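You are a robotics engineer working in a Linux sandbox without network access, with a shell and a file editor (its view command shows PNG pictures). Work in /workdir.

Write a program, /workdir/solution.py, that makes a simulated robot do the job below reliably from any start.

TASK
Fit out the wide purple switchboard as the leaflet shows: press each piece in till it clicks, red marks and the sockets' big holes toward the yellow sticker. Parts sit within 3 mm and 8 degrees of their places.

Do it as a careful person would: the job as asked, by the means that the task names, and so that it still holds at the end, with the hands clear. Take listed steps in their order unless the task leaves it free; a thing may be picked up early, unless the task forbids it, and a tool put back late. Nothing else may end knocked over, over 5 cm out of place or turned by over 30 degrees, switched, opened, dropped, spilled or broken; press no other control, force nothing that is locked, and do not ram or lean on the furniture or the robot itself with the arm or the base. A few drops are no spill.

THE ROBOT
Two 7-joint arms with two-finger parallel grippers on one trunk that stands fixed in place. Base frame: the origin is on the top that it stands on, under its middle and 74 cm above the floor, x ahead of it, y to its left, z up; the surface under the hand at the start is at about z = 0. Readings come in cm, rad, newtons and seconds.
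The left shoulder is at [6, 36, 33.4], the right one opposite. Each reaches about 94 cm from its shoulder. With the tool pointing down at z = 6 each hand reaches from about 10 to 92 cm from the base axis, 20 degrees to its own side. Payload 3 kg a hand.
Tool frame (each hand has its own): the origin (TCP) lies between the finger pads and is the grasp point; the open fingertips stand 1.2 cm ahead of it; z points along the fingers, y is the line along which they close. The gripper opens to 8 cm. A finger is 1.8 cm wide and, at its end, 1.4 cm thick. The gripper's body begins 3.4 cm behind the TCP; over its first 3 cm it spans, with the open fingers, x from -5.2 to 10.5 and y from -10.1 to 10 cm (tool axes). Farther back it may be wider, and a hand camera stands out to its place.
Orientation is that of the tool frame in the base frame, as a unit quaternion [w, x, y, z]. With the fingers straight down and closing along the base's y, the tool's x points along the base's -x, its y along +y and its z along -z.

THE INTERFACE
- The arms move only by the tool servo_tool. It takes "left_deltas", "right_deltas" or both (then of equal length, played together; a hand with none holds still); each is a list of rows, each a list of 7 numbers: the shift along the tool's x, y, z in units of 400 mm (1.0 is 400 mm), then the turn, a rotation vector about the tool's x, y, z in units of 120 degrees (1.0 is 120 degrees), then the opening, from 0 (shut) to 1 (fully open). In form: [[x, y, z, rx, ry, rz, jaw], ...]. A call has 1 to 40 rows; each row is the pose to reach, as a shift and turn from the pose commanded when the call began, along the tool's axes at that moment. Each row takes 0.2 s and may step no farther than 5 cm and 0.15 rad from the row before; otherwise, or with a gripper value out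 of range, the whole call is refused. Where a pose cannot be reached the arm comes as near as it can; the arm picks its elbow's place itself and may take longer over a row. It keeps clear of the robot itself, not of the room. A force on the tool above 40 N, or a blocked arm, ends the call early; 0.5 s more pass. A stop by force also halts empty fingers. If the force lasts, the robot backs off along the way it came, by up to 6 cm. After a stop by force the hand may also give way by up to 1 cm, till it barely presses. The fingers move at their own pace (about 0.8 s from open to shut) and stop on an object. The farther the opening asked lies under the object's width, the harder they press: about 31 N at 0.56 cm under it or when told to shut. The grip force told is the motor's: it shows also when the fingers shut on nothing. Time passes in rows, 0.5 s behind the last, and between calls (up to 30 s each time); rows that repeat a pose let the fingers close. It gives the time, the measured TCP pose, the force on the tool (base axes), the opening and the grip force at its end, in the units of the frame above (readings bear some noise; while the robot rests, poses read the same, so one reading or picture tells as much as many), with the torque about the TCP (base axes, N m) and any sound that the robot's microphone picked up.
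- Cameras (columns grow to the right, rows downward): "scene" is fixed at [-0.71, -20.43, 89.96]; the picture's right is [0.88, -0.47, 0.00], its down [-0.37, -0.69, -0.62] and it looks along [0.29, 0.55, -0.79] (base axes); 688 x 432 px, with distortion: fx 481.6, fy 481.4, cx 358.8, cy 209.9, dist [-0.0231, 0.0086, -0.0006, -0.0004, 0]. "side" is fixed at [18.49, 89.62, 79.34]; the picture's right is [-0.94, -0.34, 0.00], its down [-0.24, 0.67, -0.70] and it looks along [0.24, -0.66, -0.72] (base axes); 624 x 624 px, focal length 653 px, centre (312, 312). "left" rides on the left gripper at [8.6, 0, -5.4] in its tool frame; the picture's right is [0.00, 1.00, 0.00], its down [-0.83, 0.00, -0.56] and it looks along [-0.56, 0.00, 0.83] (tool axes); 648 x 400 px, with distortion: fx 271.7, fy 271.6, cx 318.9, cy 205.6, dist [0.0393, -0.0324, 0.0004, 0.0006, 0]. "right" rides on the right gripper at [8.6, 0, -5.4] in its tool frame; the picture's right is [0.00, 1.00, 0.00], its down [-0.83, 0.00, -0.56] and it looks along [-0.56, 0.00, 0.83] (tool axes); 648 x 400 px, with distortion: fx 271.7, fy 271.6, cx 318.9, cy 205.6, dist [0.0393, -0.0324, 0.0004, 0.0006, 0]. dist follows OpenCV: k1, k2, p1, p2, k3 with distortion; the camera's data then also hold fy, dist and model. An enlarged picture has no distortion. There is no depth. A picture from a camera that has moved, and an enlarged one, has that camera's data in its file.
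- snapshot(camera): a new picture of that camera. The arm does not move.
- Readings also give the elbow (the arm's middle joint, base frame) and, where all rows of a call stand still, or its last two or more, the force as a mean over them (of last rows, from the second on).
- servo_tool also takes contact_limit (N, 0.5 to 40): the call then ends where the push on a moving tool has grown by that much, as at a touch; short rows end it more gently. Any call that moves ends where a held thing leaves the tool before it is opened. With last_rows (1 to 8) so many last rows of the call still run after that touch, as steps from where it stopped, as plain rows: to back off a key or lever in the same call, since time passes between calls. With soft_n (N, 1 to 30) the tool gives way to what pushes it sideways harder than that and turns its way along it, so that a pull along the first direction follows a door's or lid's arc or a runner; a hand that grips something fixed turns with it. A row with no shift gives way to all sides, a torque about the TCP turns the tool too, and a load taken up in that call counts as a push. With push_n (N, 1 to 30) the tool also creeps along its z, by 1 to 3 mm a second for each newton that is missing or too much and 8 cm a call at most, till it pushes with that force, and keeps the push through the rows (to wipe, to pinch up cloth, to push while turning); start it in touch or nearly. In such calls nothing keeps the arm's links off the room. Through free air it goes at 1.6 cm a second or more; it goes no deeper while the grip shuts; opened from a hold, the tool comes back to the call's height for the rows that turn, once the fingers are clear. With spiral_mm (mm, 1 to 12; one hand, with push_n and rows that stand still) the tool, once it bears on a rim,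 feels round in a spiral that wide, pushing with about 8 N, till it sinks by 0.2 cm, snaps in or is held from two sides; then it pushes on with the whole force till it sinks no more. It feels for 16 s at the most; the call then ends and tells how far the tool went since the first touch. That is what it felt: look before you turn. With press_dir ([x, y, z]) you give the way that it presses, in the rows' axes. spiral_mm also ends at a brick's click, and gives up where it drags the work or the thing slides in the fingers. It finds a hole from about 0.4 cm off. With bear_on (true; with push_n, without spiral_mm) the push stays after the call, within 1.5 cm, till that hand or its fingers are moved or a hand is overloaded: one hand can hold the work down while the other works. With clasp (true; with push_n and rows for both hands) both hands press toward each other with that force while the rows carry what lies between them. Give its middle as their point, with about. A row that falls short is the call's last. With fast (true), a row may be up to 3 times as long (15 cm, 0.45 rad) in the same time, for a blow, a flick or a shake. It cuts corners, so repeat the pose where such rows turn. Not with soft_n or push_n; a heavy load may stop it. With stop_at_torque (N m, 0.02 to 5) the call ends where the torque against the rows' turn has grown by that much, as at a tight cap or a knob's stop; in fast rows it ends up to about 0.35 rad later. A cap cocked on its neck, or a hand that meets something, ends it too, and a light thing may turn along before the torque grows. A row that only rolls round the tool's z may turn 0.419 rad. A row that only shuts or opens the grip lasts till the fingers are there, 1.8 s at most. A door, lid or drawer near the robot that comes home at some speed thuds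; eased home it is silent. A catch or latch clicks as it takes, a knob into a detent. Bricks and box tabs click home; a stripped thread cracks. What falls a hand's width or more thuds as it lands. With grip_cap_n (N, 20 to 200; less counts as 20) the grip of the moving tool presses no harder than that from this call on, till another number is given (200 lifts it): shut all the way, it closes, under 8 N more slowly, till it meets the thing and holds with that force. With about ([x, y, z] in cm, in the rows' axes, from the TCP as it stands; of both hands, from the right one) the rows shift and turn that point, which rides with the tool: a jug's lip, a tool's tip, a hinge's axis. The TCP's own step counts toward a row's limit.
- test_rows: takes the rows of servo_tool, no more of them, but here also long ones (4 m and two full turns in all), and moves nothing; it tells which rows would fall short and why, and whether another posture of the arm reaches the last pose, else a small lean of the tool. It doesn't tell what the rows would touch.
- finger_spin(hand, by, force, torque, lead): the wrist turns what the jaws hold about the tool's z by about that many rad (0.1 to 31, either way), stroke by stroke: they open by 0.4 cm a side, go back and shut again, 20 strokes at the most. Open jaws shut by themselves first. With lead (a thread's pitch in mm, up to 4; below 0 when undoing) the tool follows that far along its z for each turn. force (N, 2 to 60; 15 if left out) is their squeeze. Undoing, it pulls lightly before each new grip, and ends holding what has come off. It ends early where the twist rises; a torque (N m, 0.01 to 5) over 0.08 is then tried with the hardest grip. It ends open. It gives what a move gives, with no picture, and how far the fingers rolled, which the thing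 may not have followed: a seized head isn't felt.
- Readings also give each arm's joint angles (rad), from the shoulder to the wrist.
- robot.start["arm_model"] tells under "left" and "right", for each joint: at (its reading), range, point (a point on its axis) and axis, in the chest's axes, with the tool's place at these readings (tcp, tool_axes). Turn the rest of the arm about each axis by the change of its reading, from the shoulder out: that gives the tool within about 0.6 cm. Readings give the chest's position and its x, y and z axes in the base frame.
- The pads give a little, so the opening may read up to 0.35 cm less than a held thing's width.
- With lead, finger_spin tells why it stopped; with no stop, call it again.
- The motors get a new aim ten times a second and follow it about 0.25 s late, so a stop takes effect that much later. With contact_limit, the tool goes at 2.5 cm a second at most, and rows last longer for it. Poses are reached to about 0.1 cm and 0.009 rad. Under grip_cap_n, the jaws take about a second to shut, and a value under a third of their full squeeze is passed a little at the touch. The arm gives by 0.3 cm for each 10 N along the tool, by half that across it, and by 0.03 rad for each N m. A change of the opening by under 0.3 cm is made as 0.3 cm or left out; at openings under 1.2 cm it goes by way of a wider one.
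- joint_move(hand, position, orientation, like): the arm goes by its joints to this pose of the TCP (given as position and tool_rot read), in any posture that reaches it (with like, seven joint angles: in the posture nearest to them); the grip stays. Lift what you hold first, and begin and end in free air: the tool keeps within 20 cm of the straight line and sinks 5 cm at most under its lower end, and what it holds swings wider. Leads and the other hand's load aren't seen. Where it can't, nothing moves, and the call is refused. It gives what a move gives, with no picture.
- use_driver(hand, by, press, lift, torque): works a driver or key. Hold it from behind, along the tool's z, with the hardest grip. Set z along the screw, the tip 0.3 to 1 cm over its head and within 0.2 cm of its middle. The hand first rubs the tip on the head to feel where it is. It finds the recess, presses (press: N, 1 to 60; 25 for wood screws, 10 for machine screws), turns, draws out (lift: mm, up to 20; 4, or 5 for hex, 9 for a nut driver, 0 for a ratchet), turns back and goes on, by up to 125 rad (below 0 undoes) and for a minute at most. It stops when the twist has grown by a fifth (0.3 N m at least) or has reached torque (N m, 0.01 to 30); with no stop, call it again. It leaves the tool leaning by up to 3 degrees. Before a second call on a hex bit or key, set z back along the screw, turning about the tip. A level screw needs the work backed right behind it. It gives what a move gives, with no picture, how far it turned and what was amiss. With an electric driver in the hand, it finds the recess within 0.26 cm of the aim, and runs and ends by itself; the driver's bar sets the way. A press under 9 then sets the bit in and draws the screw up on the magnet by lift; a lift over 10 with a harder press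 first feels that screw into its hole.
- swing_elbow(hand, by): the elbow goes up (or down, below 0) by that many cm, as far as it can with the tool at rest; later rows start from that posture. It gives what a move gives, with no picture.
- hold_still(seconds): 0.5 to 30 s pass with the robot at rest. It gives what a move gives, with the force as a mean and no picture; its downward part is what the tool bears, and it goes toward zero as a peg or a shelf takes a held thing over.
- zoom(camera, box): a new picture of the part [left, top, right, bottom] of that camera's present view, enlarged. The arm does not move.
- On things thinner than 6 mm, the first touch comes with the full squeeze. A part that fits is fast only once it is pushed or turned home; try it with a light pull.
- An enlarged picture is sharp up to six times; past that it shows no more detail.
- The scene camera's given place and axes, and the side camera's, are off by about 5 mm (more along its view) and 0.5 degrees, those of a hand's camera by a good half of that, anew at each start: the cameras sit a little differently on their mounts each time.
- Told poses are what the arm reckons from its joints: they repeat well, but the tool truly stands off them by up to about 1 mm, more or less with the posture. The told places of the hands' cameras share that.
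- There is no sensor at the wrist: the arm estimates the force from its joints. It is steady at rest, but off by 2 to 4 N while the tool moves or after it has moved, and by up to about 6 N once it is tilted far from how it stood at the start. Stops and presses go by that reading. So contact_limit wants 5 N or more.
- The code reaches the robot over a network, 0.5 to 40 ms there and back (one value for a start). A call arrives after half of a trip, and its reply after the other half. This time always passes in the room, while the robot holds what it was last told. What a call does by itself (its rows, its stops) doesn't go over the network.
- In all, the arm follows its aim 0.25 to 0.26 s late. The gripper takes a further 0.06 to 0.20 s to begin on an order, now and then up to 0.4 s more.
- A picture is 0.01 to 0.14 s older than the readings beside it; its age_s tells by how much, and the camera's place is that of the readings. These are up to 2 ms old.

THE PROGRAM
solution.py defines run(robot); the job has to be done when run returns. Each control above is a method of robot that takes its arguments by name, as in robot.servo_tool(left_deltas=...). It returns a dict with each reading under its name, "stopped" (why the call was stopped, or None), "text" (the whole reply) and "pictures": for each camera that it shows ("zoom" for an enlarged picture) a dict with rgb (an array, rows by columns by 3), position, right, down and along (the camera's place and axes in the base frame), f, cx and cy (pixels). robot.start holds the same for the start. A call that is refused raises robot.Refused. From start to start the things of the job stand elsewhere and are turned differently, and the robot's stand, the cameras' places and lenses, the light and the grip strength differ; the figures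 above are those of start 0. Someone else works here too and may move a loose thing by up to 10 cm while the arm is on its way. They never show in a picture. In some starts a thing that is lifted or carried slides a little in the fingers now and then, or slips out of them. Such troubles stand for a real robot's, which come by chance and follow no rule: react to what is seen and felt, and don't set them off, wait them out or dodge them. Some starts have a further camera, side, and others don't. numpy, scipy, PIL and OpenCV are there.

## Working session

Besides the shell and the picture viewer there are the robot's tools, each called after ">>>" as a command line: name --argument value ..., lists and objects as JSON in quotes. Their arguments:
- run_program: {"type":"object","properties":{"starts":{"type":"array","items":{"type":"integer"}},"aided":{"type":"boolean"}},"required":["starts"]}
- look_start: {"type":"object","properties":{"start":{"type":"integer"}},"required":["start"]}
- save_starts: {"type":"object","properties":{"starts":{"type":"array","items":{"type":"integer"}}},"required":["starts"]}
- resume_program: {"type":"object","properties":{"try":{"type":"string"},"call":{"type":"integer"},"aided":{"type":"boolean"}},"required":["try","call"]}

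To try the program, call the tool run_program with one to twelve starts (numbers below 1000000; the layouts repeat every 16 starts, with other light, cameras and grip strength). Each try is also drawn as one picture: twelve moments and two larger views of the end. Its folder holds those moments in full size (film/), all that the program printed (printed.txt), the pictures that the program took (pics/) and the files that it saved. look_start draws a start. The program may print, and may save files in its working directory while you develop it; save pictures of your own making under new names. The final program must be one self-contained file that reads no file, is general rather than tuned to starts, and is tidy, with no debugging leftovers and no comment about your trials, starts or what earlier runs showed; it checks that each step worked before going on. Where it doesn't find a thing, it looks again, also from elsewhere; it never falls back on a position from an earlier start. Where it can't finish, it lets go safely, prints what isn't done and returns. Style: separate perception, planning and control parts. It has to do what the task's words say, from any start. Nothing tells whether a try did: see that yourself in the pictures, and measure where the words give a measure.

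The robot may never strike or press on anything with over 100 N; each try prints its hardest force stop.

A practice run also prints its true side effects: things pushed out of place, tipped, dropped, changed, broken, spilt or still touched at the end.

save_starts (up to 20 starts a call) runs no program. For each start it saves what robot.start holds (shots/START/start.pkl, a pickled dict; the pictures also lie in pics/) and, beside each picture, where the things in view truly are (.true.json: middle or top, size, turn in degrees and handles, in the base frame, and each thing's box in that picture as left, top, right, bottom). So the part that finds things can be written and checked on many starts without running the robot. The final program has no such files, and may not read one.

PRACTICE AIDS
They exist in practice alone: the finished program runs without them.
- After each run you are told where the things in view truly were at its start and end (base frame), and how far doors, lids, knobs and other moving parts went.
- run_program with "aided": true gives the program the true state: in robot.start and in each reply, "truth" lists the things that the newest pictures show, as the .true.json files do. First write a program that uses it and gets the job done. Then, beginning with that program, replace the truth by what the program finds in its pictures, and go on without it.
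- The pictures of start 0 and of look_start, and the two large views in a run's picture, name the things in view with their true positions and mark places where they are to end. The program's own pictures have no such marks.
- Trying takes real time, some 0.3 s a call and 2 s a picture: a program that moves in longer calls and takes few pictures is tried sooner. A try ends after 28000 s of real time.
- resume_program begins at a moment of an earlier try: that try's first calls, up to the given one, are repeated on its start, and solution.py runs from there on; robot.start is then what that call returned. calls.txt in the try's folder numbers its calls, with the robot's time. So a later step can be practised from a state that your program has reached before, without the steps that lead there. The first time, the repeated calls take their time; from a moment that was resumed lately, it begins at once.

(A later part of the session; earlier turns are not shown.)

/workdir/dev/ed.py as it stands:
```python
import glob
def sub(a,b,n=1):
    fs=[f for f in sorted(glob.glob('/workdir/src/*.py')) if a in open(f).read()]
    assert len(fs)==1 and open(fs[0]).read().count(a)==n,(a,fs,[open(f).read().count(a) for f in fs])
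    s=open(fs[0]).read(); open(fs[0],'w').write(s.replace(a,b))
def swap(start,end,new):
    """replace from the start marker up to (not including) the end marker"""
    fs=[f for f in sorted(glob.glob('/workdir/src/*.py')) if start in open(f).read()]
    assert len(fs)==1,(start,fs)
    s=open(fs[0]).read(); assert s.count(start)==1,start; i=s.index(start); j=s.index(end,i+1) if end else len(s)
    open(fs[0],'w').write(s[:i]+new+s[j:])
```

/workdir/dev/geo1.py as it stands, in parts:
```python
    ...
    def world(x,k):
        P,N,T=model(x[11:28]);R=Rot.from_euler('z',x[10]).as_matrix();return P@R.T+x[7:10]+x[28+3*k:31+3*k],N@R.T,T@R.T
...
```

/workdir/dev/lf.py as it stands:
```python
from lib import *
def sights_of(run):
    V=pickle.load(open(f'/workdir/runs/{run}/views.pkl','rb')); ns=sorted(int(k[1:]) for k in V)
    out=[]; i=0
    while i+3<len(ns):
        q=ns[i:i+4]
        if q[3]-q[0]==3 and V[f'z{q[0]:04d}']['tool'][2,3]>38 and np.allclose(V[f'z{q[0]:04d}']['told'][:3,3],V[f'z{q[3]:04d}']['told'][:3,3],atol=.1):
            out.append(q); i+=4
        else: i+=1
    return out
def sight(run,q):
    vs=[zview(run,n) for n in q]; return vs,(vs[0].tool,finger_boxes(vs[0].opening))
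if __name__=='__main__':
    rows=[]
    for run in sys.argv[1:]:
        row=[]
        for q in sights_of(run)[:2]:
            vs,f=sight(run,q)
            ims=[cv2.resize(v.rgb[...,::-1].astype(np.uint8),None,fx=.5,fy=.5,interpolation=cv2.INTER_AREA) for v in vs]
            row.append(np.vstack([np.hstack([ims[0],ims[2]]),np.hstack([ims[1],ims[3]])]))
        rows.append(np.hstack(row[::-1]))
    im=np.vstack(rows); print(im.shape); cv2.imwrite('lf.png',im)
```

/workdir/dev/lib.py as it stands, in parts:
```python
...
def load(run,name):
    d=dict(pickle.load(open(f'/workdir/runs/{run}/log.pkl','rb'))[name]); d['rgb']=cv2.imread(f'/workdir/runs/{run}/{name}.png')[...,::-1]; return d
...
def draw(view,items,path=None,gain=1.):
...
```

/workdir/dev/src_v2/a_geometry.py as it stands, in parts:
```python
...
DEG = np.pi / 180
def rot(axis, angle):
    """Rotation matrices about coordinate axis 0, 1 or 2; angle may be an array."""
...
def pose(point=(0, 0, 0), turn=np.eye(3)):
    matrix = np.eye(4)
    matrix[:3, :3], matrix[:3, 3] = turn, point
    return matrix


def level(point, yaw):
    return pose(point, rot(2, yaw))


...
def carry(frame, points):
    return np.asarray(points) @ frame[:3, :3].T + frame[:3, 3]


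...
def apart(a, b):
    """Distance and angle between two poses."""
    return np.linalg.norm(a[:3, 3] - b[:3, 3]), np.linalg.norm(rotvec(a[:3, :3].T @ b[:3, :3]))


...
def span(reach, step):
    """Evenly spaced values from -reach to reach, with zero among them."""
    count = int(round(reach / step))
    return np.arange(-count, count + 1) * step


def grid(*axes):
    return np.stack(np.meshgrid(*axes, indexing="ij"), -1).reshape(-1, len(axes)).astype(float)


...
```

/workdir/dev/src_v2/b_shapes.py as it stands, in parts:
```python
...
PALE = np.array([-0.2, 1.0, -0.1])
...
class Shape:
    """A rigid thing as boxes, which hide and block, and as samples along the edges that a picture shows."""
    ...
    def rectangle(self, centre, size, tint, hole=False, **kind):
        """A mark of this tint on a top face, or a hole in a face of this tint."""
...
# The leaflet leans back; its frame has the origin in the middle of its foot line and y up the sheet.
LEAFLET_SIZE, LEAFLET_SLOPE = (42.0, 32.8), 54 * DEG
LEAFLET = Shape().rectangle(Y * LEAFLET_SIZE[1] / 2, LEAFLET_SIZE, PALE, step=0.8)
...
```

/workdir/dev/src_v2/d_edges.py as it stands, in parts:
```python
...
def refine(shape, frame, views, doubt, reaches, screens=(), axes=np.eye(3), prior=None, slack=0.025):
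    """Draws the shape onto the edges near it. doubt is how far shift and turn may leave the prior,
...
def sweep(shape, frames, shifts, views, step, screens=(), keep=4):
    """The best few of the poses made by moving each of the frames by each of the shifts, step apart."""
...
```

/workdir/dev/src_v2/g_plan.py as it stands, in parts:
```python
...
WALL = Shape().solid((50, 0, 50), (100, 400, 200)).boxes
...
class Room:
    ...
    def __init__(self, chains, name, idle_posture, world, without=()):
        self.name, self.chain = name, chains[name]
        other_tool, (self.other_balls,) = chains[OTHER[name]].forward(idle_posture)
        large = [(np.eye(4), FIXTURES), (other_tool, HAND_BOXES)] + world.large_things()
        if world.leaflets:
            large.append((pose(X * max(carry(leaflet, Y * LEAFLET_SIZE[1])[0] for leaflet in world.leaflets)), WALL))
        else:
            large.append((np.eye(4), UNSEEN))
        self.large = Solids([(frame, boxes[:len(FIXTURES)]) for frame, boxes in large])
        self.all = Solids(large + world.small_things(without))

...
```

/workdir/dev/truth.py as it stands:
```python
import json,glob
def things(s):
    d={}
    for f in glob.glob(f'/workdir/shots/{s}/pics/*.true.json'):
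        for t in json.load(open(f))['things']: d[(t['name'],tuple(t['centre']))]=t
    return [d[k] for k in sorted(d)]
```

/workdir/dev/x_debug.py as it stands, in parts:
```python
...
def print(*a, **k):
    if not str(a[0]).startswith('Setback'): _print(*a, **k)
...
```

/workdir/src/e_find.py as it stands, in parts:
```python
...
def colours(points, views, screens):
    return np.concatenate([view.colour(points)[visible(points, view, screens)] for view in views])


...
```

>>> run_program --starts '[1001,1003,1004,1006,1008,1009,1010,1013]' --aided true

```text
start 1001: the program ran to its end; ended at 16 s after 18 calls; force stops 0; side effects: none; picture: runs/040_start1001/film.png
truly, at the start (base frame, cm): wide purple switchboard middle [40.8, 10.9, 2.5], turned -88.0 degrees; clip-in switch middle [17.6, 26.3, 1.1], turned 170.0 degrees; clip-in switch middle [25.2, -1.2, 1.1], turned 5.0 degrees; clip-in switch middle [49.4, 32.2, 1.1], turned 2.0 degrees; clip-in switch middle [28.1, 29.4, 1.1], turned 78.0 degrees; clip-in switch middle [23.1, 16.0, 1.1], turned 164.0 degrees; clip-in blank middle [28.3, 36.5, 0.9], turned -77.0 degrees; neon indicator middle [6.7, -7.4, 1.1], turned 33.0 degrees; clip-in socket middle [28.2, -19.3, 0.8], turned -169.0 degrees; clip-in socket middle [38.0, -8.3, 0.8], turned -90.0 degrees; fan regulator middle [45.7, -10.7, 2.0], turned -99.0 degrees; fuse holder middle [17.8, 3.9, 0.9], turned -22.0 degrees; regulator knob middle [37.2, -22.5, 0.9], turned 89.0 degrees; blue fuse middle [24.2, -8.9, 1.4], turned -55.0 degrees; long side middle [50.0, 51.0, 2.0], turned -2.0 degrees; long side middle [50.0, 57.5, 2.0], turned 2.0 degrees
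truly, at the end (base frame, cm): wide purple switchboard middle [40.8, 10.9, 2.5], turned -88.0 degrees; clip-in switch middle [17.6, 26.3, 1.1], turned 170.0 degrees; clip-in switch middle [25.2, -1.2, 1.1], turned 5.0 degrees; clip-in switch middle [49.4, 32.2, 1.1], turned 2.0 degrees; clip-in switch middle [28.1, 29.4, 1.1], turned 78.0 degrees; clip-in switch middle [23.1, 16.0, 1.1], turned 164.0 degrees; clip-in blank middle [28.3, 36.5, 0.9], turned -77.0 degrees; neon indicator middle [6.7, -7.4, 1.1], turned 33.0 degrees; clip-in socket middle [28.2, -19.3, 0.8], turned -169.0 degrees; clip-in socket middle [38.0, -8.3, 0.8], turned -90.0 degrees; fan regulator middle [45.7, -10.7, 2.0], turned -99.0 degrees; fuse holder middle [17.8, 3.9, 0.9], turned -22.0 degrees; regulator knob middle [37.2, -22.5, 0.9], turned 89.0 degrees; blue fuse middle [24.2, -8.9, 1.4], turned -55.0 degrees; long side middle [50.0, 51.0, 2.0], turned -2.0 degrees
Not fitted: socket, socket, regulator, fuse holder, switch, switch, switch, switch, switch, blank, neon indicator, knob, fuse.

start 1003: the program ran to its end; ended at 13 s after 18 calls; force stops 0; side effects: none; picture: runs/040_start1003/film.png
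truly, at the start (base frame, cm): wide purple switchboard middle [37.8, 7.7, 2.5], turned -95.0 degrees; clip-in switch middle [25.0, 1.8, 1.1], turned -164.0 degrees; clip-in switch middle [23.3, 33.3, 1.1], turned -173.0 degrees; clip-in switch middle [22.9, 12.1, 1.1], turned 124.0 degrees; clip-in switch middle [21.7, 21.7, 1.1], turned 167.0 degrees; clip-in switch middle [41.5, 30.2, 1.1], turned -147.0 degrees; clip-in blank middle [43.9, 40.6, 0.9], turned 120.0 degrees; neon indicator middle [9.5, 4.7, 1.1], turned -171.0 degrees; clip-in socket middle [26.0, -13.6, 0.8], turned 52.0 degrees; clip-in socket middle [14.4, -15.2, 0.8], turned 29.0 degrees; fan regulator middle [43.6, -12.0, 2.0], turned 72.0 degrees; fuse holder middle [41.8, -22.6, 0.9], turned 79.0 degrees; regulator knob middle [36.0, -14.6, 0.9], turned 66.0 degrees; blue fuse middle [11.8, 21.7, 1.4], turned -76.0 degrees; switchboard leaflet middle [61.4, 11.5, 13.3], turned -92.0 degrees; long side middle [50.0, 51.0, 2.0], turned -2.0 degrees
truly, at the end (base frame, cm): wide purple switchboard middle [37.8, 7.7, 2.5], turned -95.0 degrees; clip-in switch middle [25.0, 1.8, 1.1], turned -164.0 degrees; clip-in switch middle [23.3, 33.3, 1.1], turned -173.0 degrees; clip-in switch middle [22.9, 12.1, 1.1], turned 124.0 degrees; clip-in switch middle [21.7, 21.7, 1.1], turned 167.0 degrees; clip-in switch middle [41.5, 30.2, 1.1], turned -147.0 degrees; clip-in blank middle [43.9, 40.6, 0.9], turned 120.0 degrees; neon indicator middle [9.5, 4.7, 1.1], turned -171.0 degrees; clip-in socket middle [26.0, -13.6, 0.8], turned 52.0 degrees; clip-in socket middle [14.4, -15.2, 0.8], turned 29.0 degrees; fan regulator middle [43.6, -12.0, 2.0], turned 72.0 degrees; fuse holder middle [41.8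, -22.6, 0.9], turned 79.0 degrees; regulator knob middle [36.0, -14.6, 0.9], turned 66.0 degrees; blue fuse middle [11.8, 21.7, 1.4], turned -76.0 degrees; long side middle [50.0, 51.0, 2.0], turned -2.0 degrees
Not fitted: socket, socket, regulator, fuse holder, switch, switch, switch, switch, switch, blank, neon indicator, knob, fuse.

start 1004: the program ran to its end; ended at 16 s after 18 calls; force stops 0; side effects: none; picture: runs/040_start1004/film.png
truly, at the start (base frame, cm): wide purple switchboard middle [31.3, 11.5, 2.5], turned -94.0 degrees; clip-in switch middle [14.7, 6.2, 1.1], turned 67.0 degrees; clip-in switch middle [17.0, 23.8, 1.1], turned 122.0 degrees; clip-in switch middle [40.5, 33.3, 1.1], turned 8.0 degrees; clip-in switch middle [57.9, 36.6, 1.1], turned -52.0 degrees; clip-in switch middle [24.2, 35.6, 1.1], turned 59.0 degrees; clip-in blank middle [33.7, 33.4, 0.9], turned 156.0 degrees; neon indicator middle [16.7, -16.2, 1.1], turned -109.0 degrees; clip-in socket middle [2.6, -11.4, 0.8], turned 167.0 degrees; clip-in socket middle [12.5, 14.7, 0.8], turned 30.0 degrees; fan regulator middle [32.2, -11.0, 2.0], turned -22.0 degrees; fuse holder middle [31.0, -19.8, 0.9], turned 23.0 degrees; regulator knob middle [24.2, -14.8, 0.9], turned 28.0 degrees; blue fuse middle [7.9, 22.9, 1.4], turned 101.0 degrees; switchboard leaflet middle [56.9, 9.5, 13.3], turned -90.0 degrees; long side middle [45.0, 51.0, 2.0], turned -2.0 degrees
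truly, at the end (base frame, cm): wide purple switchboard middle [31.3, 11.5, 2.5], turned -94.0 degrees; clip-in switch middle [14.7, 6.2, 1.1], turned 67.0 degrees; clip-in switch middle [17.0, 23.8, 1.1], turned 122.0 degrees; clip-in switch middle [40.5, 33.3, 1.1], turned 8.0 degrees; clip-in switch middle [57.9, 36.6, 1.1], turned -52.0 degrees; clip-in switch middle [24.2, 35.6, 1.1], turned 59.0 degrees; clip-in blank middle [33.7, 33.4, 0.9], turned 156.0 degrees; neon indicator middle [16.7, -16.2, 1.1], turned -109.0 degrees; clip-in socket middle [2.6, -11.4, 0.8], turned 167.0 degrees; clip-in socket middle [12.5, 14.7, 0.8], turned 30.0 degrees; fan regulator middle [32.2, -11.0, 2.0], turned -22.0 degrees; fuse holder middle [31.0, -19.8, 0.9], turned 23.0 degrees; regulator knob middle [24.2, -14.8, 0.9], turned 28.0 degrees; blue fuse middle [7.9, 22.9, 1.4], turned 101.0 degrees; long side middle [45.0, 51.0, 2.0], turned -2.0 degrees; long side middle [45.0, 57.5, 2.0], turned 2.0 degrees
Not fitted: socket, socket, regulator, fuse holder, switch, switch, switch, switch, switch, blank, neon indicator, knob, fuse.

start 1006: the program ran to its end; ended at 15 s after 18 calls; force stops 0; side effects: none; picture: runs/040_start1006/film.png
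truly, at the start (base frame, cm): wide purple switchboard middle [31.5, 9.5, 2.5], turned -90.0 degrees; clip-in switch middle [31.3, 34.1, 1.1], turned -178.0 degrees; clip-in switch middle [57.1, 37.9, 1.1], turned -105.0 degrees; clip-in switch middle [39.4, 29.4, 1.1], turned -107.0 degrees; clip-in switch middle [17.9, 27.9, 1.1], turned 46.0 degrees; clip-in switch middle [24.1, 36.7, 1.1], turned 72.0 degrees; clip-in blank middle [43.0, 22.7, 0.9], turned -177.0 degrees; neon indicator middle [41.9, -21.8, 1.1], turned 72.0 degrees; clip-in socket middle [17.2, -12.4, 0.8], turned -69.0 degrees; clip-in socket middle [34.1, -10.5, 0.8], turned 75.0 degrees; fan regulator middle [27.9, -19.8, 2.0], turned 144.0 degrees; fuse holder middle [41.7, -10.9, 0.9], turned -176.0 degrees; regulator knob middle [24.1, -12.1, 0.9], turned 15.0 degrees; blue fuse middle [14.7, -0.4, 1.4], turned -20.0 degrees; switchboard leaflet middle [56.9, 9.5, 13.3], turned -90.0 degrees; long side middle [45.0, 51.0, 2.0], turned -2.0 degrees
truly, at the end (base frame, cm): wide purple switchboard middle [31.5, 9.5, 2.5], turned -90.0 degrees; clip-in switch middle [31.3, 34.1, 1.1], turned -178.0 degrees; clip-in switch middle [57.1, 37.9, 1.1], turned -105.0 degrees; clip-in switch middle [39.4, 29.4, 1.1], turned -107.0 degrees; clip-in switch middle [17.9, 27.9, 1.1], turned 46.0 degrees; clip-in switch middle [24.1, 36.7, 1.1], turned 72.0 degrees; clip-in blank middle [43.0, 22.7, 0.9], turned -177.0 degrees; neon indicator middle [41.9, -21.8, 1.1], turned 72.0 degrees; clip-in socket middle [17.2, -12.4, 0.8], turned -69.0 degrees; clip-in socket middle [34.1, -10.5, 0.8], turned 75.0 degrees; fan regulator middle [27.9, -19.8, 2.0], turned 144.0 degrees; fuse holder middle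 [41.7, -10.9, 0.9], turned -176.0 degrees; regulator knob middle [24.1, -12.1, 0.9], turned 15.0 degrees; blue fuse middle [14.7, -0.4, 1.4], turned -20.0 degrees; long side middle [45.0, 51.0, 2.0], turned -2.0 degrees; long side middle [45.0, 57.5, 2.0], turned 2.0 degrees
Not fitted: socket, socket, regulator, fuse holder, switch, switch, switch, switch, switch, blank, neon indicator, knob, fuse.

start 1008: the program ran to its end; ended at 15 s after 18 calls; force stops 0; side effects: none; picture: runs/040_start1008/film.png
truly, at the start (base frame, cm): wide purple switchboard middle [37.7, 25.7, 2.5], turned -93.0 degrees; clip-in switch middle [21.5, 39.4, 1.1], turned 59.0 degrees; clip-in switch middle [47.3, 49.3, 1.1], turned -97.0 degrees; clip-in switch middle [23.5, 32.2, 1.1], turned 116.0 degrees; clip-in switch middle [15.0, 25.2, 1.1], turned -74.0 degrees; clip-in switch middle [34.8, 48.4, 1.1], turned -159.0 degrees; clip-in blank middle [59.0, 53.4, 0.9], turned -113.0 degrees; neon indicator middle [21.4, 17.1, 1.1], turned 142.0 degrees; clip-in socket middle [25.5, 2.1, 0.8], turned 50.0 degrees; clip-in socket middle [36.7, 4.8, 0.8], turned 32.0 degrees; fan regulator middle [10.4, 9.7, 2.0], turned 147.0 degrees; fuse holder middle [45.2, -4.4, 0.9], turned 110.0 degrees; regulator knob middle [21.8, 25.5, 0.9], turned -139.0 degrees; blue fuse middle [23.3, 11.0, 1.4], turned -75.0 degrees; long side middle [50.0, 66.0, 2.0], turned -2.0 degrees; switchboard leaflet middle [61.9, 24.5, 13.3], turned -90.0 degrees
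truly, at the end (base frame, cm): wide purple switchboard middle [37.7, 25.7, 2.5], turned -93.0 degrees; clip-in switch middle [21.5, 39.4, 1.1], turned 59.0 degrees; clip-in switch middle [47.3, 49.3, 1.1], turned -97.0 degrees; clip-in switch middle [23.5, 32.2, 1.1], turned 116.0 degrees; clip-in switch middle [15.0, 25.2, 1.1], turned -74.0 degrees; clip-in switch middle [34.8, 48.4, 1.1], turned -159.0 degrees; clip-in blank middle [59.0, 53.4, 0.9], turned -113.0 degrees; neon indicator middle [21.4, 17.1, 1.1], turned 142.0 degrees; clip-in socket middle [25.5, 2.1, 0.8], turned 50.0 degrees; clip-in socket middle [36.7, 4.8, 0.8], turned 32.0 degrees; fan regulator middle [10.4, 9.7, 2.0], turned 147.0 degrees; fuse holder middle [45.2, -4.4, 0.9], turned 110.0 degrees; regulator knob middle [21.8, 25.5, 0.9], turned -139.0 degrees; blue fuse middle [23.3, 11.0, 1.4], turned -75.0 degrees
Not fitted: socket, socket, regulator, fuse holder, switch, switch, switch, switch, switch, blank, neon indicator, knob, fuse.

start 1009: the program ran to its end; ended at 15 s after 18 calls; force stops 0; side effects: none; picture: runs/040_start1009/film.png
truly, at the start (base frame, cm): wide purple switchboard middle [33.3, 8.8, 2.5], turned -86.0 degrees; clip-in switch middle [18.8, 10.2, 1.1], turned 53.0 degrees; clip-in switch middle [28.7, 35.7, 1.1], turned -10.0 degrees; clip-in switch middle [36.5, 30.3, 1.1], turned -104.0 degrees; clip-in switch middle [38.2, 39.3, 1.1], turned -50.0 degrees; clip-in switch middle [16.5, 18.2, 1.1], turned 76.0 degrees; clip-in blank middle [55.1, 32.7, 0.9], turned -150.0 degrees; neon indicator middle [17.4, 2.0, 1.1], turned 52.0 degrees; clip-in socket middle [22.2, -11.8, 0.8], turned -69.0 degrees; clip-in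 socket middle [30.3, -12.1, 0.8], turned -87.0 degrees; fan regulator middle [39.7, -12.2, 2.0], turned -164.0 degrees; fuse holder middle [41.2, -22.2, 0.9], turned 45.0 degrees; regulator knob middle [16.7, 24.1, 0.9], turned 169.0 degrees; blue fuse middle [7.6, 11.1, 1.4], turned -140.0 degrees; switchboard leaflet middle [54.9, 6.3, 13.3], turned -89.0 degrees; long side middle [45.0, 51.0, 2.0], turned -2.0 degrees
truly, at the end (base frame, cm): wide purple switchboard middle [33.3, 8.8, 2.5], turned -86.0 degrees; clip-in switch middle [18.8, 10.2, 1.1], turned 53.0 degrees; clip-in switch middle [28.7, 35.7, 1.1], turned -10.0 degrees; clip-in switch middle [36.5, 30.3, 1.1], turned -104.0 degrees; clip-in switch middle [38.2, 39.3, 1.1], turned -50.0 degrees; clip-in switch middle [16.5, 18.2, 1.1], turned 76.0 degrees; clip-in blank middle [55.1, 32.7, 0.9], turned -150.0 degrees; neon indicator middle [17.4, 2.0, 1.1], turned 52.0 degrees; clip-in socket middle [22.2, -11.8, 0.8], turned -69.0 degrees; clip-in socket middle [30.3, -12.1, 0.8], turned -87.0 degrees; fan regulator middle [39.7, -12.2, 2.0], turned -164.0 degrees; fuse holder middle [41.2, -22.2, 0.9], turned 45.0 degrees; regulator knob middle [16.7, 24.1, 0.9], turned 169.0 degrees; blue fuse middle [7.6, 11.1, 1.4], turned -140.0 degrees; long side middle [45.0, 51.0, 2.0], turned -2.0 degrees; long side middle [45.0, 57.5, 2.0], turned 2.0 degrees
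Not fitted: socket, socket, regulator, fuse holder, switch, switch, switch, switch, switch, blank, neon indicator, knob, fuse.

start 1010: the program ran to its end; ended at 17 s after 18 calls; force stops 0; side effects: none; picture: runs/040_start1010/film.png
truly, at the start (base frame, cm): wide purple switchboard middle [36.5, 34.5, 2.5], turned -90.0 degrees; clip-in switch middle [44.1, 54.4, 1.1], turned 28.0 degrees; clip-in switch middle [21.5, 52.8, 1.1], turned -78.0 degrees; clip-in switch middle [17.2, 59.2, 1.1], turned -71.0 degrees; clip-in switch middle [47.9, 39.9, 1.1], turned 7.0 degrees; clip-in switch middle [35.8, 59.9, 1.1], turned 131.0 degrees; clip-in blank middle [47.5, 62.4, 0.9], turned 97.0 degrees; neon indicator middle [17.4, 9.3, 1.1], turned -173.0 degrees; clip-in socket middle [22.1, 35.4, 0.8], turned -174.0 degrees; clip-in socket middle [33.4, 11.8, 0.8], turned -154.0 degrees; fan regulator middle [44.3, 12.4, 2.0], turned 123.0 degrees; fuse holder middle [14.0, 21.3, 0.9], turned 159.0 degrees; regulator knob middle [20.8, 28.3, 0.9], turned 120.0 degrees; blue fuse middle [24.7, 47.5, 1.4], turned 1.0 degrees; yellow lamp dome middle [44.0, -5.0, 2.9], turned -90.0 degrees; shade ring middle [44.0, -12.5, 0.6], turned -90.0 degrees
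truly, at the end (base frame, cm): wide purple switchboard middle [36.5, 34.5, 2.5], turned -90.0 degrees; clip-in switch middle [44.1, 54.4, 1.1], turned 28.0 degrees; clip-in switch middle [21.5, 52.8, 1.1], turned -78.0 degrees; clip-in switch middle [17.2, 59.2, 1.1], turned -71.0 degrees; clip-in switch middle [47.9, 39.9, 1.1], turned 7.0 degrees; clip-in switch middle [35.8, 59.9, 1.1], turned 131.0 degrees; clip-in blank middle [47.5, 62.4, 0.9], turned 97.0 degrees; neon indicator middle [17.4, 9.3, 1.1], turned -173.0 degrees; clip-in socket middle [22.1, 35.4, 0.8], turned -174.0 degrees; clip-in socket middle [33.4, 11.8, 0.8], turned -154.0 degrees; fan regulator middle [44.3, 12.4, 2.0], turned 123.0 degrees; fuse holder middle [14.0, 21.3, 0.9], turned 159.0 degrees; regulator knob middle [20.8, 28.3, 0.9], turned 120.0 degrees; blue fuse middle [24.7, 47.5, 1.4], turned 1.0 degrees; switchboard leaflet middle [62.2, 33.9, 13.3], turned -90.0 degrees
Not fitted: socket, socket, regulator, fuse holder, switch, switch, switch, switch, switch, blank, neon indicator, knob, fuse.

start 1013: the program ran to its end; ended at 170 s after 62 calls; force stops 0; side effects: none; picture: runs/040_start1013/film.png
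truly, at the start (base frame, cm): wide purple switchboard middle [36.5, 19.5, 2.5], turned -90.0 degrees; clip-in switch middle [23.7, 12.0, 1.1], turned -16.0 degrees; clip-in switch middle [29.9, 41.2, 1.1], turned 113.0 degrees; clip-in switch middle [38.1, 38.2, 1.1], turned 85.0 degrees; clip-in switch middle [44.6, 46.5, 1.1], turned 21.0 degrees; clip-in switch middle [22.2, 43.9, 1.1], turned 47.0 degrees; clip-in blank middle [37.8, 44.7, 0.9], turned 153.0 degrees; neon indicator middle [39.3, 1.2, 1.1], turned -66.0 degrees; clip-in socket middle [28.0, -9.0, 0.8], turned 71.0 degrees; clip-in socket middle [15.4, -0.7, 0.8], turned -59.0 degrees; fan regulator middle [27.5, 0.8, 2.0], turned -86.0 degrees; fuse holder middle [39.7, -8.7, 0.9], turned -80.0 degrees; regulator knob middle [16.9, 12.1, 0.9], turned 99.0 degrees; blue fuse middle [15.4, 27.3, 1.4], turned -33.0 degrees; switchboard leaflet middle [60.1, 19.4, 13.3], turned -87.0 degrees; long side middle [50.0, 61.0, 2.0], turned -2.0 degrees
truly, at the end (base frame, cm): wide purple switchboard middle [36.5, 19.5, 2.5], turned -90.0 degrees; clip-in switch middle [23.7, 12.0, 1.1], turned -16.0 degrees; clip-in switch middle [29.9, 41.2, 1.1], turned 113.0 degrees; clip-in switch middle [38.1, 38.2, 1.1], turned 85.0 degrees; clip-in switch middle [44.6, 46.5, 1.1], turned 21.0 degrees; clip-in switch middle [22.2, 43.9, 1.1], turned 47.0 degrees; clip-in blank middle [37.8, 44.7, 0.9], turned 153.0 degrees; neon indicator middle [39.3, 1.2, 1.1], turned -66.0 degrees; clip-in socket middle [28.0, -9.0, 0.8], turned 71.0 degrees; clip-in socket middle [15.4, -0.7, 0.8], turned -59.0 degrees; fan regulator middle [27.5, 0.8, 2.0], turned -86.0 degrees; fuse holder middle [39.7, -8.7, 0.9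], turned -80.0 degrees; regulator knob middle [16.9, 12.1, 0.9], turned 99.0 degrees; blue fuse middle [15.4, 27.3, 1.4], turned -33.0 degrees; blue lamp dome middle [27.0, -20.0, 2.9], turned -90.0 degrees; red lamp dome middle [35.5, -20.0, 2.9], turned -90.0 degrees
Stopping: the switchboard and its leaflet are not to be seen.
Not fitted: socket, socket, regulator, fuse holder, switch, switch, switch, switch, switch, blank, neon indicator, knob, fuse.
```

```bash
cd /workdir/dev; export OMP_NUM_THREADS=1; grep -H "leaflets" ../runs/040*/debug.txt | cut -c12-200 | sed 's/array//g'; cat > lf5.py <<'EOF'
from lf import *
def data(run):
    V=pickle.load(open(f'/workdir/runs/{run}/views.pkl','rb')); far=[int(k[1:]) for k in sorted(V) if V[k]['tool'][2,3]>62][:2]
    near=[q for q in sights_of(run)][:2]
    return [sight(run,q) for q in near],[sight(run,[n]) for n in far]
def candidates(sights):
    views, screens = [view for views, _ in sights for view in views], [fingers for _, fingers in sights]
    fits, shifts, lean = [], grid(span(12, 0.8), span(8, 0.8), [0]), pose(turn=rot(0, LEAFLET_SLOPE))
    for y in range(-64, 100, 16):
        frames = [level((50, y, 0), yaw - np.pi / 2) @ lean for yaw in span(9 * DEG, 3 * DEG)]
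        fits += [refine(LEAFLET, frame, views, (3, 3, 0.01, 0.003, 0.003, 0.1), (1.5, 1, 0.8), screens, slack=0.4)
                 for frame in sweep(LEAFLET, frames, shifts, views, 0.8, screens, keep=1)]
    return fits
if __name__=='__main__':
    rows=[]
    for run in sys.argv[1:]:
        near,far=data(run); fits=candidates(near+far)
        print(run,' | '.join(f'{f.frame[0,3]:.1f} {f.frame[1,3]:.1f} s{f.support:.2f} n{f.seen:.0f}' for f in fits if f.support>.4))
        best=[]
        for f in sorted(fits,key=lambda f:-f.seen*f.support):
            if all(apart(f.frame,o)[0]>40 for o in best): best.append(f.frame)
        rows.append(np.hstack([draw(v[0],[(LEAFLET,F,[s]) for F in best[:3]]) for v,s in far]))
    cv2.imwrite('lf.png',np.vstack(rows[:2]))
EOF
python3 lf5.py 040_start1013 040_start1004
```

```text
_start1001/debug.txt:[  18 t  15.4 r   29] leaflets [([51.96,  5.66])]
_start1003/debug.txt:[  18 t  12.4 r   25] leaflets [([47.74, 12.12])]
_start1004/debug.txt:[  18 t  15.7 r   27] leaflets [([47.38,  9.46])]
_start1006/debug.txt:[  18 t  14.8 r   32] leaflets [([47.37, 11.36])]
_start1008/debug.txt:[  18 t  15.4 r   30] leaflets [([48.15, 24.31])]
_start1009/debug.txt:[  18 t  14.5 r   29] leaflets [([45.52,  5.59])]
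_start1010/debug.txt:[  18 t  16.7 r   32] leaflets [([52.79, 34.55])]
040_start1013 49.5 -43.5 s0.49 n181 | 46.6 18.9 s0.49 n230 | 45.8 28.8 s0.42 n186 | 48.7 88.0 s0.40 n100
040_start1004 48.9 -55.6 s0.45 n143 | 48.9 -55.6 s0.45 n143 | 47.4 7.2 s0.49 n220 | 47.4 9.5 s0.61 n281 | 43.3 62.8 s0.42 n182 | 43.1 77.7 s0.43 n141 | 43.0 87.2 s0.49 n114
```

View /workdir/dev/lf.png

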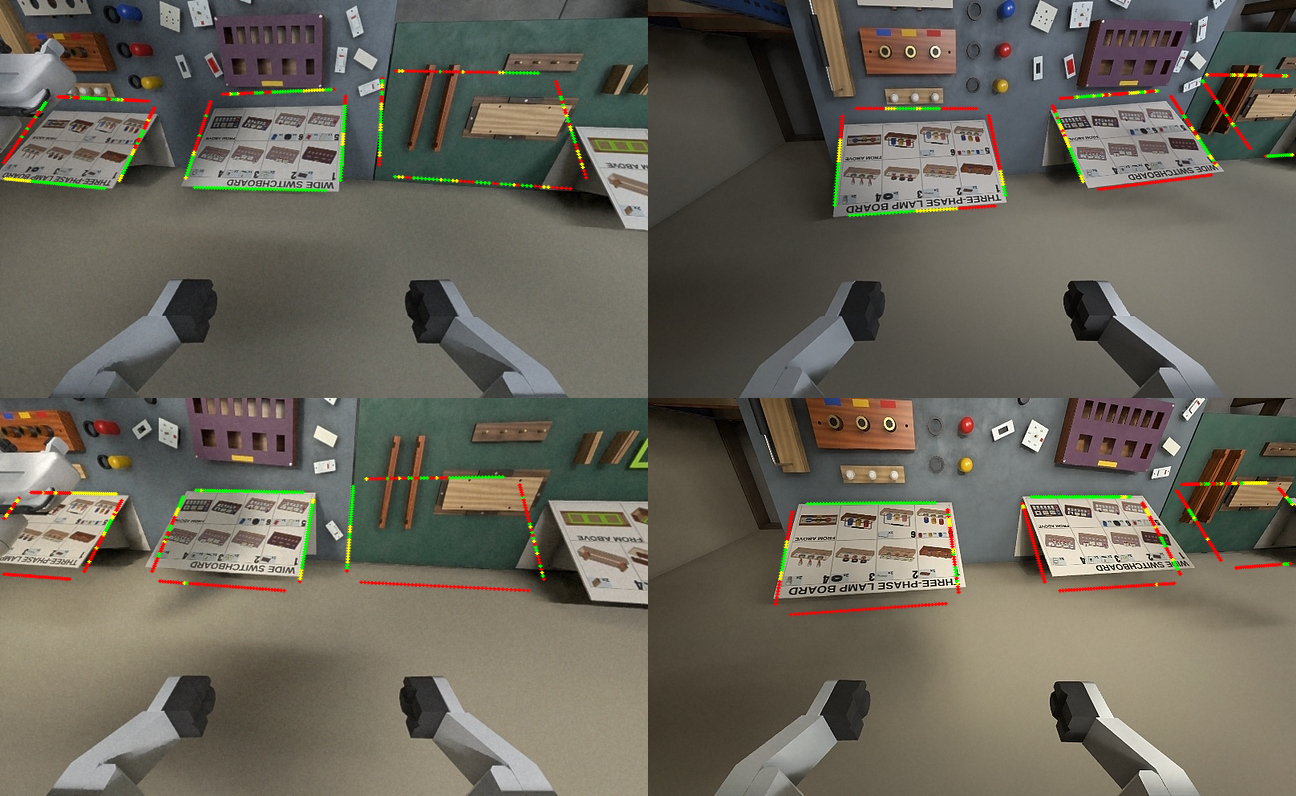

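```bash
cd /workdir/dev; export OMP_NUM_THREADS=1; python3 - <<'EOF'
from lf5 import *
from truth import things
print([t for t in things(4) if 'leaflet' in t['name']])
for run,xy in (('040_start1004',(47.3,9.5)),('040_start1004',(48.85,-50.5)),('040_start1008',(52.3,24.5))):
    near,far=data(run); sights=near+far
    views, screens = [view for views, _ in sights for view in views], [fingers for _, fingers in sights]
    out=[]
    for slope in (58,60,62,64,66,68,70):
        for L in (27,28,29,29.7,30.5):
            S=Shape().rectangle(Y*L/2,(42,L),PALE,step=.8)
            f=refine(S,level((*xy,0),-np.pi/2)@pose(turn=rot(0,slope*DEG)),views,(3,3,.01,.003,.003,.1),(1.5,1,.6,.4),screens,slack=.1)
            out.append((round(f.support,2),slope,L,f.frame[:3,3].round(2).tolist()))
    print(run,sorted(out)[::-1][:5])
EOF
```

```text
[{'name': 'switchboard leaflet', 'centre': [56.9, 9.5, 13.3], 'size': [42.0, 19.3, 26.5], 'yaw': -90.0, 'tilt': 0, 'foot_top_z': [0.0, 26.5], 'box': [-50, 130, 290, 379]}]
040_start1004 [(np.float64(0.76), 60, 28, [47.32, 9.7, 0.0]), (np.float64(0.75), 60, 30.5, [47.31, 9.71, 0.0]), (np.float64(0.75), 58, 29.7, [47.37, 9.61, 0.0]), (np.float64(0.73), 62, 28, [47.39, 9.76, -0.0]), (np.float64(0.73), 62, 27, [47.38, 9.75, -0.0])]
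040_start1004 [(np.float64(0.5), 60, 28, [48.85, -50.13, 0.0]), (np.float64(0.48), 64, 29.7, [48.85, -51.3, -0.0]), (np.float64(0.48), 62, 29, [48.85, -50.06, -0.0]), (np.float64(0.47), 70, 29, [48.85, -51.55, -0.0]), (np.float64(0.46), 60, 30.5, [48.84, -49.98, -0.0])]
040_start1008 [(np.float64(0.82), 60, 30.5, [52.39, 24.54, 0.0]), (np.float64(0.75), 60, 28, [52.39, 24.55, 0.0]), (np.float64(0.67), 60, 29, [52.39, 24.55, 0.0]), (np.float64(0.66), 62, 29.7, [52.47, 24.51, -0.0]), (np.float64(0.66), 62, 29, [52.44, 24.49, -0.0])]
```

```bash
cd /workdir/dev; export OMP_NUM_THREADS=1; python3 - <<'EOF'
from lf5 import *
rows=[]
for run,xys in (('040_start1004',((47.3,9.5),(48.85,-50.5))),('040_start1008',((52.3,24.5),(53.85,-40)))):
    near,far=data(run); sights=near+far
    views, screens = [view for views, _ in sights for view in views], [fingers for _, fingers in sights]
    items=[]
    for xy in xys:
        out=[]
        for slope in (59,60,61,63,65,68,72):
            for L in (28,29,30,30.6,31.2):
              for W in (42,43):
                S=Shape().rectangle(Y*L/2,(W,L),PALE,step=.8)
                f=refine(S,level((*xy,0),-np.pi/2)@pose(turn=rot(0,slope*DEG)),views,(3,3,.01,.003,.003,.1),(1.5,1,.6,.4),screens,slack=.1)
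                out.append((round(float(f.support),2),slope,L,W,f.frame[:3,3].round(2).tolist(),S,f.frame))
        out.sort(key=lambda o:-o[0]); print(run,[o[:5] for o in out[:4]]); items.append(out[0][5:])
    rows.append(np.hstack([draw(v[0],[(*it,[s]) for it in items])[:260] for v,s in far]))
cv2.imwrite('lf.png',np.vstack(rows))
EOF
```

```text
040_start1004 [(0.8, 59, 30, 42, [47.39, 9.62, 0.0]), (0.77, 61, 30.6, 42, [47.36, 9.72, 0.0]), (0.76, 60, 28, 42, [47.32, 9.7, 0.0]), (0.76, 61, 28, 42, [47.35, 9.73, 0.0])]
040_start1004 [(0.57, 60, 30.6, 43, [48.84, -50.83, -0.0]), (0.55, 60, 30.6, 42, [48.84, -49.9, -0.0]), (0.53, 63, 29, 42, [48.85, -51.71, -0.0]), (0.52, 68, 31.2, 43, [48.84, -51.41, -0.0])]
040_start1008 [(0.82, 61, 30.6, 42, [52.42, 24.53, -0.0]), (0.81, 60, 30.6, 42, [52.39, 24.55, 0.0]), (0.78, 61, 31.2, 42, [52.33, 24.51, -0.0]), (0.77, 61, 28, 42, [52.43, 24.53, -0.0])]
040_start1008 [(0.88, 60, 30.6, 43, [53.91, -40.05, 0.0]), (0.87, 61, 30.6, 43, [53.97, -39.94, 0.0]), (0.86, 61, 30.6, 42, [53.99, -39.59, 0.0]), (0.85, 60, 30.6, 42, [53.93, -39.62, -0.0])]
```

View /workdir/dev/lf.png

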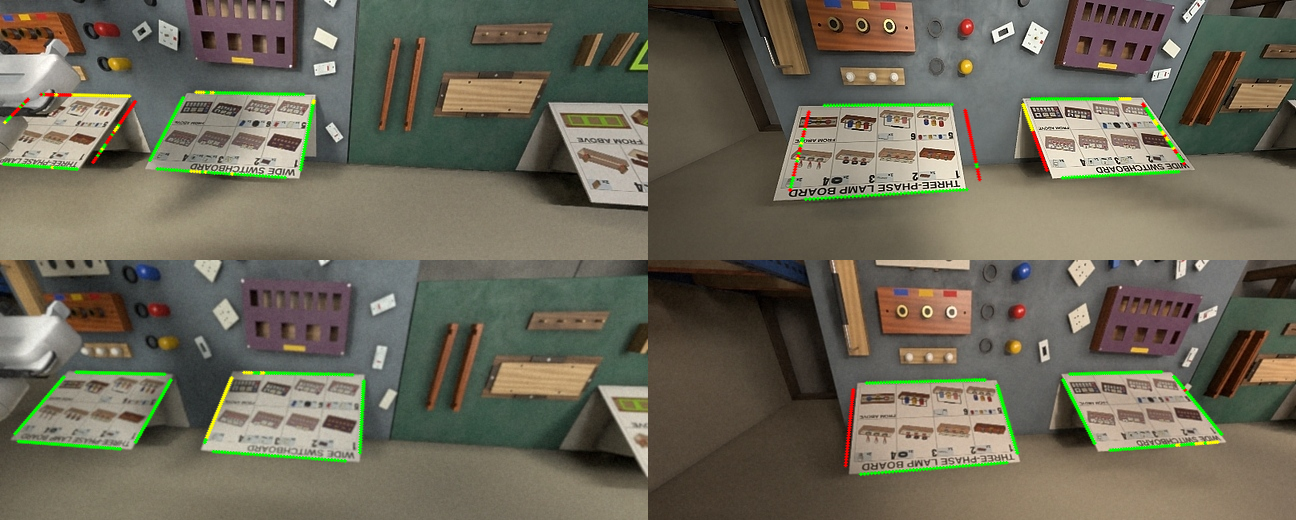

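```bash
cd /workdir/dev; export OMP_NUM_THREADS=1; python3 - <<'EOF'
from ed import *
sub("LEAFLET_SIZE, LEAFLET_SLOPE = (42.0, 32.8), 54 * DEG","LEAFLET_SIZE, LEAFLET_SLOPE, LEAFLET_DEPTH = (42.0, 30.6), 60 * DEG, 19.3")
sub("            large.append((pose(X * max(carry(leaflet, Y * LEAFLET_SIZE[1])[0] for leaflet in world.leaflets)), WALL))","            large.append((pose(X * (max(leaflet[0, 3] for leaflet in world.leaflets) + LEAFLET_DEPTH)), WALL))")
EOF
cat > lf6.py <<'EOF'
from lf5 import *
from multiprocessing import Pool
def job(a):
    run,slack=a
    near,far=data(run); sights=near+far
    views, screens = [view for views, _ in sights for view in views], [fingers for _, fingers in sights]
    fits, shifts, lean = [], grid(span(12, 0.8), span(8, 0.8), [0]), pose(turn=rot(0, LEAFLET_SLOPE))
    for y in range(-64, 100, 16):
        frames = [level((50, y, 0), yaw - np.pi / 2) @ lean for yaw in span(9 * DEG, 3 * DEG)]
        fits += [refine(LEAFLET, frame, views, (3, 3, 0.01, 0.003, 0.003, 0.1), (2, 1.5, 1.5), screens, slack=slack)
                 for frame in sweep(LEAFLET, frames, shifts, views, 0.8, screens, keep=1)]
    keep=[]
    for f in sorted(fits,key=lambda f:-f.seen*f.support):
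        if all(apart(f.frame,o.frame)[0]>2 for o in keep): keep.append(f)
    def ratio(f):
        s,g=(colours(p,views,screens)@PALE for p in (carry(f.frame,grid(span(20,1),[.7],[0])),carry(f.frame,grid(span(20,1),[0],[0]))-1.5*X))
        return np.median(s)/np.median(g) if len(s) and len(g) else 0
    return f'{run[-4:]} {slack} '+' | '.join(f'{f.frame[0,3]:.1f} {f.frame[1,3]:.1f} s{f.support:.2f} n{f.seen:.0f} r{ratio(f):.1f}' for f in keep[:6])
if __name__=='__main__':
    runs=[p.split('/')[-1] for p in sorted(glob.glob('/workdir/runs/'+sys.argv[1]+'*'))]
    with Pool(2) as p: print('\n'.join(p.map(job,[(r,float(s)) for s in sys.argv[2:] for r in runs])))
EOF
python3 lf6.py 040 0.9
```

```text
1001 0.9 51.9 6.0 s1.00 n410 r2.0 | 54.1 -54.7 s0.96 n301 r1.6 | 52.0 -7.1 s0.61 n249 r1.5 | 51.8 26.8 s0.53 n222 r1.1 | 54.2 -37.8 s0.57 n208 r1.4 | 47.3 63.1 s0.50 n201 r1.1
1003 0.9 51.8 11.8 s1.00 n417 r1.7 | 53.7 -54.6 s0.95 n305 r1.7 | 51.7 8.9 s0.73 n298 r1.6 | 52.3 22.4 s0.68 n303 r1.5 | 51.1 -8.0 s0.56 n233 r1.2 | 54.0 -33.5 s0.56 n212 r1.2
1004 0.9 47.2 9.9 s1.00 n454 r1.6 | 48.9 -54.0 s0.94 n290 r1.7 | 47.3 7.7 s0.72 n323 r1.7 | 48.9 -56.0 s0.77 n234 r1.5 | 42.4 63.2 s0.64 n270 r1.2 | 47.2 -10.1 s0.62 n255 r1.2
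1006 0.9 47.3 9.4 s0.99 n451 r1.7 | 48.7 -54.6 s0.94 n286 r1.6 | 43.0 62.7 s0.59 n255 r1.1 | 47.3 -10.5 s0.59 n250 r1.3 | 47.4 26.3 s0.54 n249 r1.2 | 42.9 70.8 s0.60 n213 r1.2
1008 0.9 52.3 24.6 s1.00 n418 r1.6 | 53.7 -39.5 s1.00 n363 r1.6 | 52.4 39.8 s0.61 n243 r1.6 | 54.0 -18.0 s0.55 n217 r1.1 | 52.4 4.5 s0.52 n211 r1.1 | 51.7 55.3 s0.52 n208 r1.1
1009 0.9 45.4 6.1 s1.00 n465 r1.7 | 49.0 -54.6 s0.95 n288 r1.6 | 45.7 -6.0 s0.69 n274 r1.5 | 45.0 26.5 s0.56 n268 r1.2 | 49.0 -40.0 s0.62 n226 r1.4 | 42.9 62.9 s0.57 n239 r1.1
1010 0.9 52.7 34.2 s1.00 n416 r1.5 | 53.9 -29.4 s1.00 n388 r1.6 | 52.9 44.4 s0.74 n304 r1.6 | 52.7 23.8 s0.68 n285 r1.6 | 54.0 -24.9 s0.67 n268 r1.6 | 54.0 -40.1 s0.64 n230 r1.7
1013 0.9 49.9 19.3 s0.90 n397 r1.0 | 53.4 -44.2 s0.99 n350 r1.6 | 50.2 29.4 s0.70 n294 r1.6 | 53.4 -40.1 s0.72 n262 r1.2 | 50.8 8.9 s0.62 n260 r1.2 | 53.5 -56.5 s0.70 n216 r1.2
```

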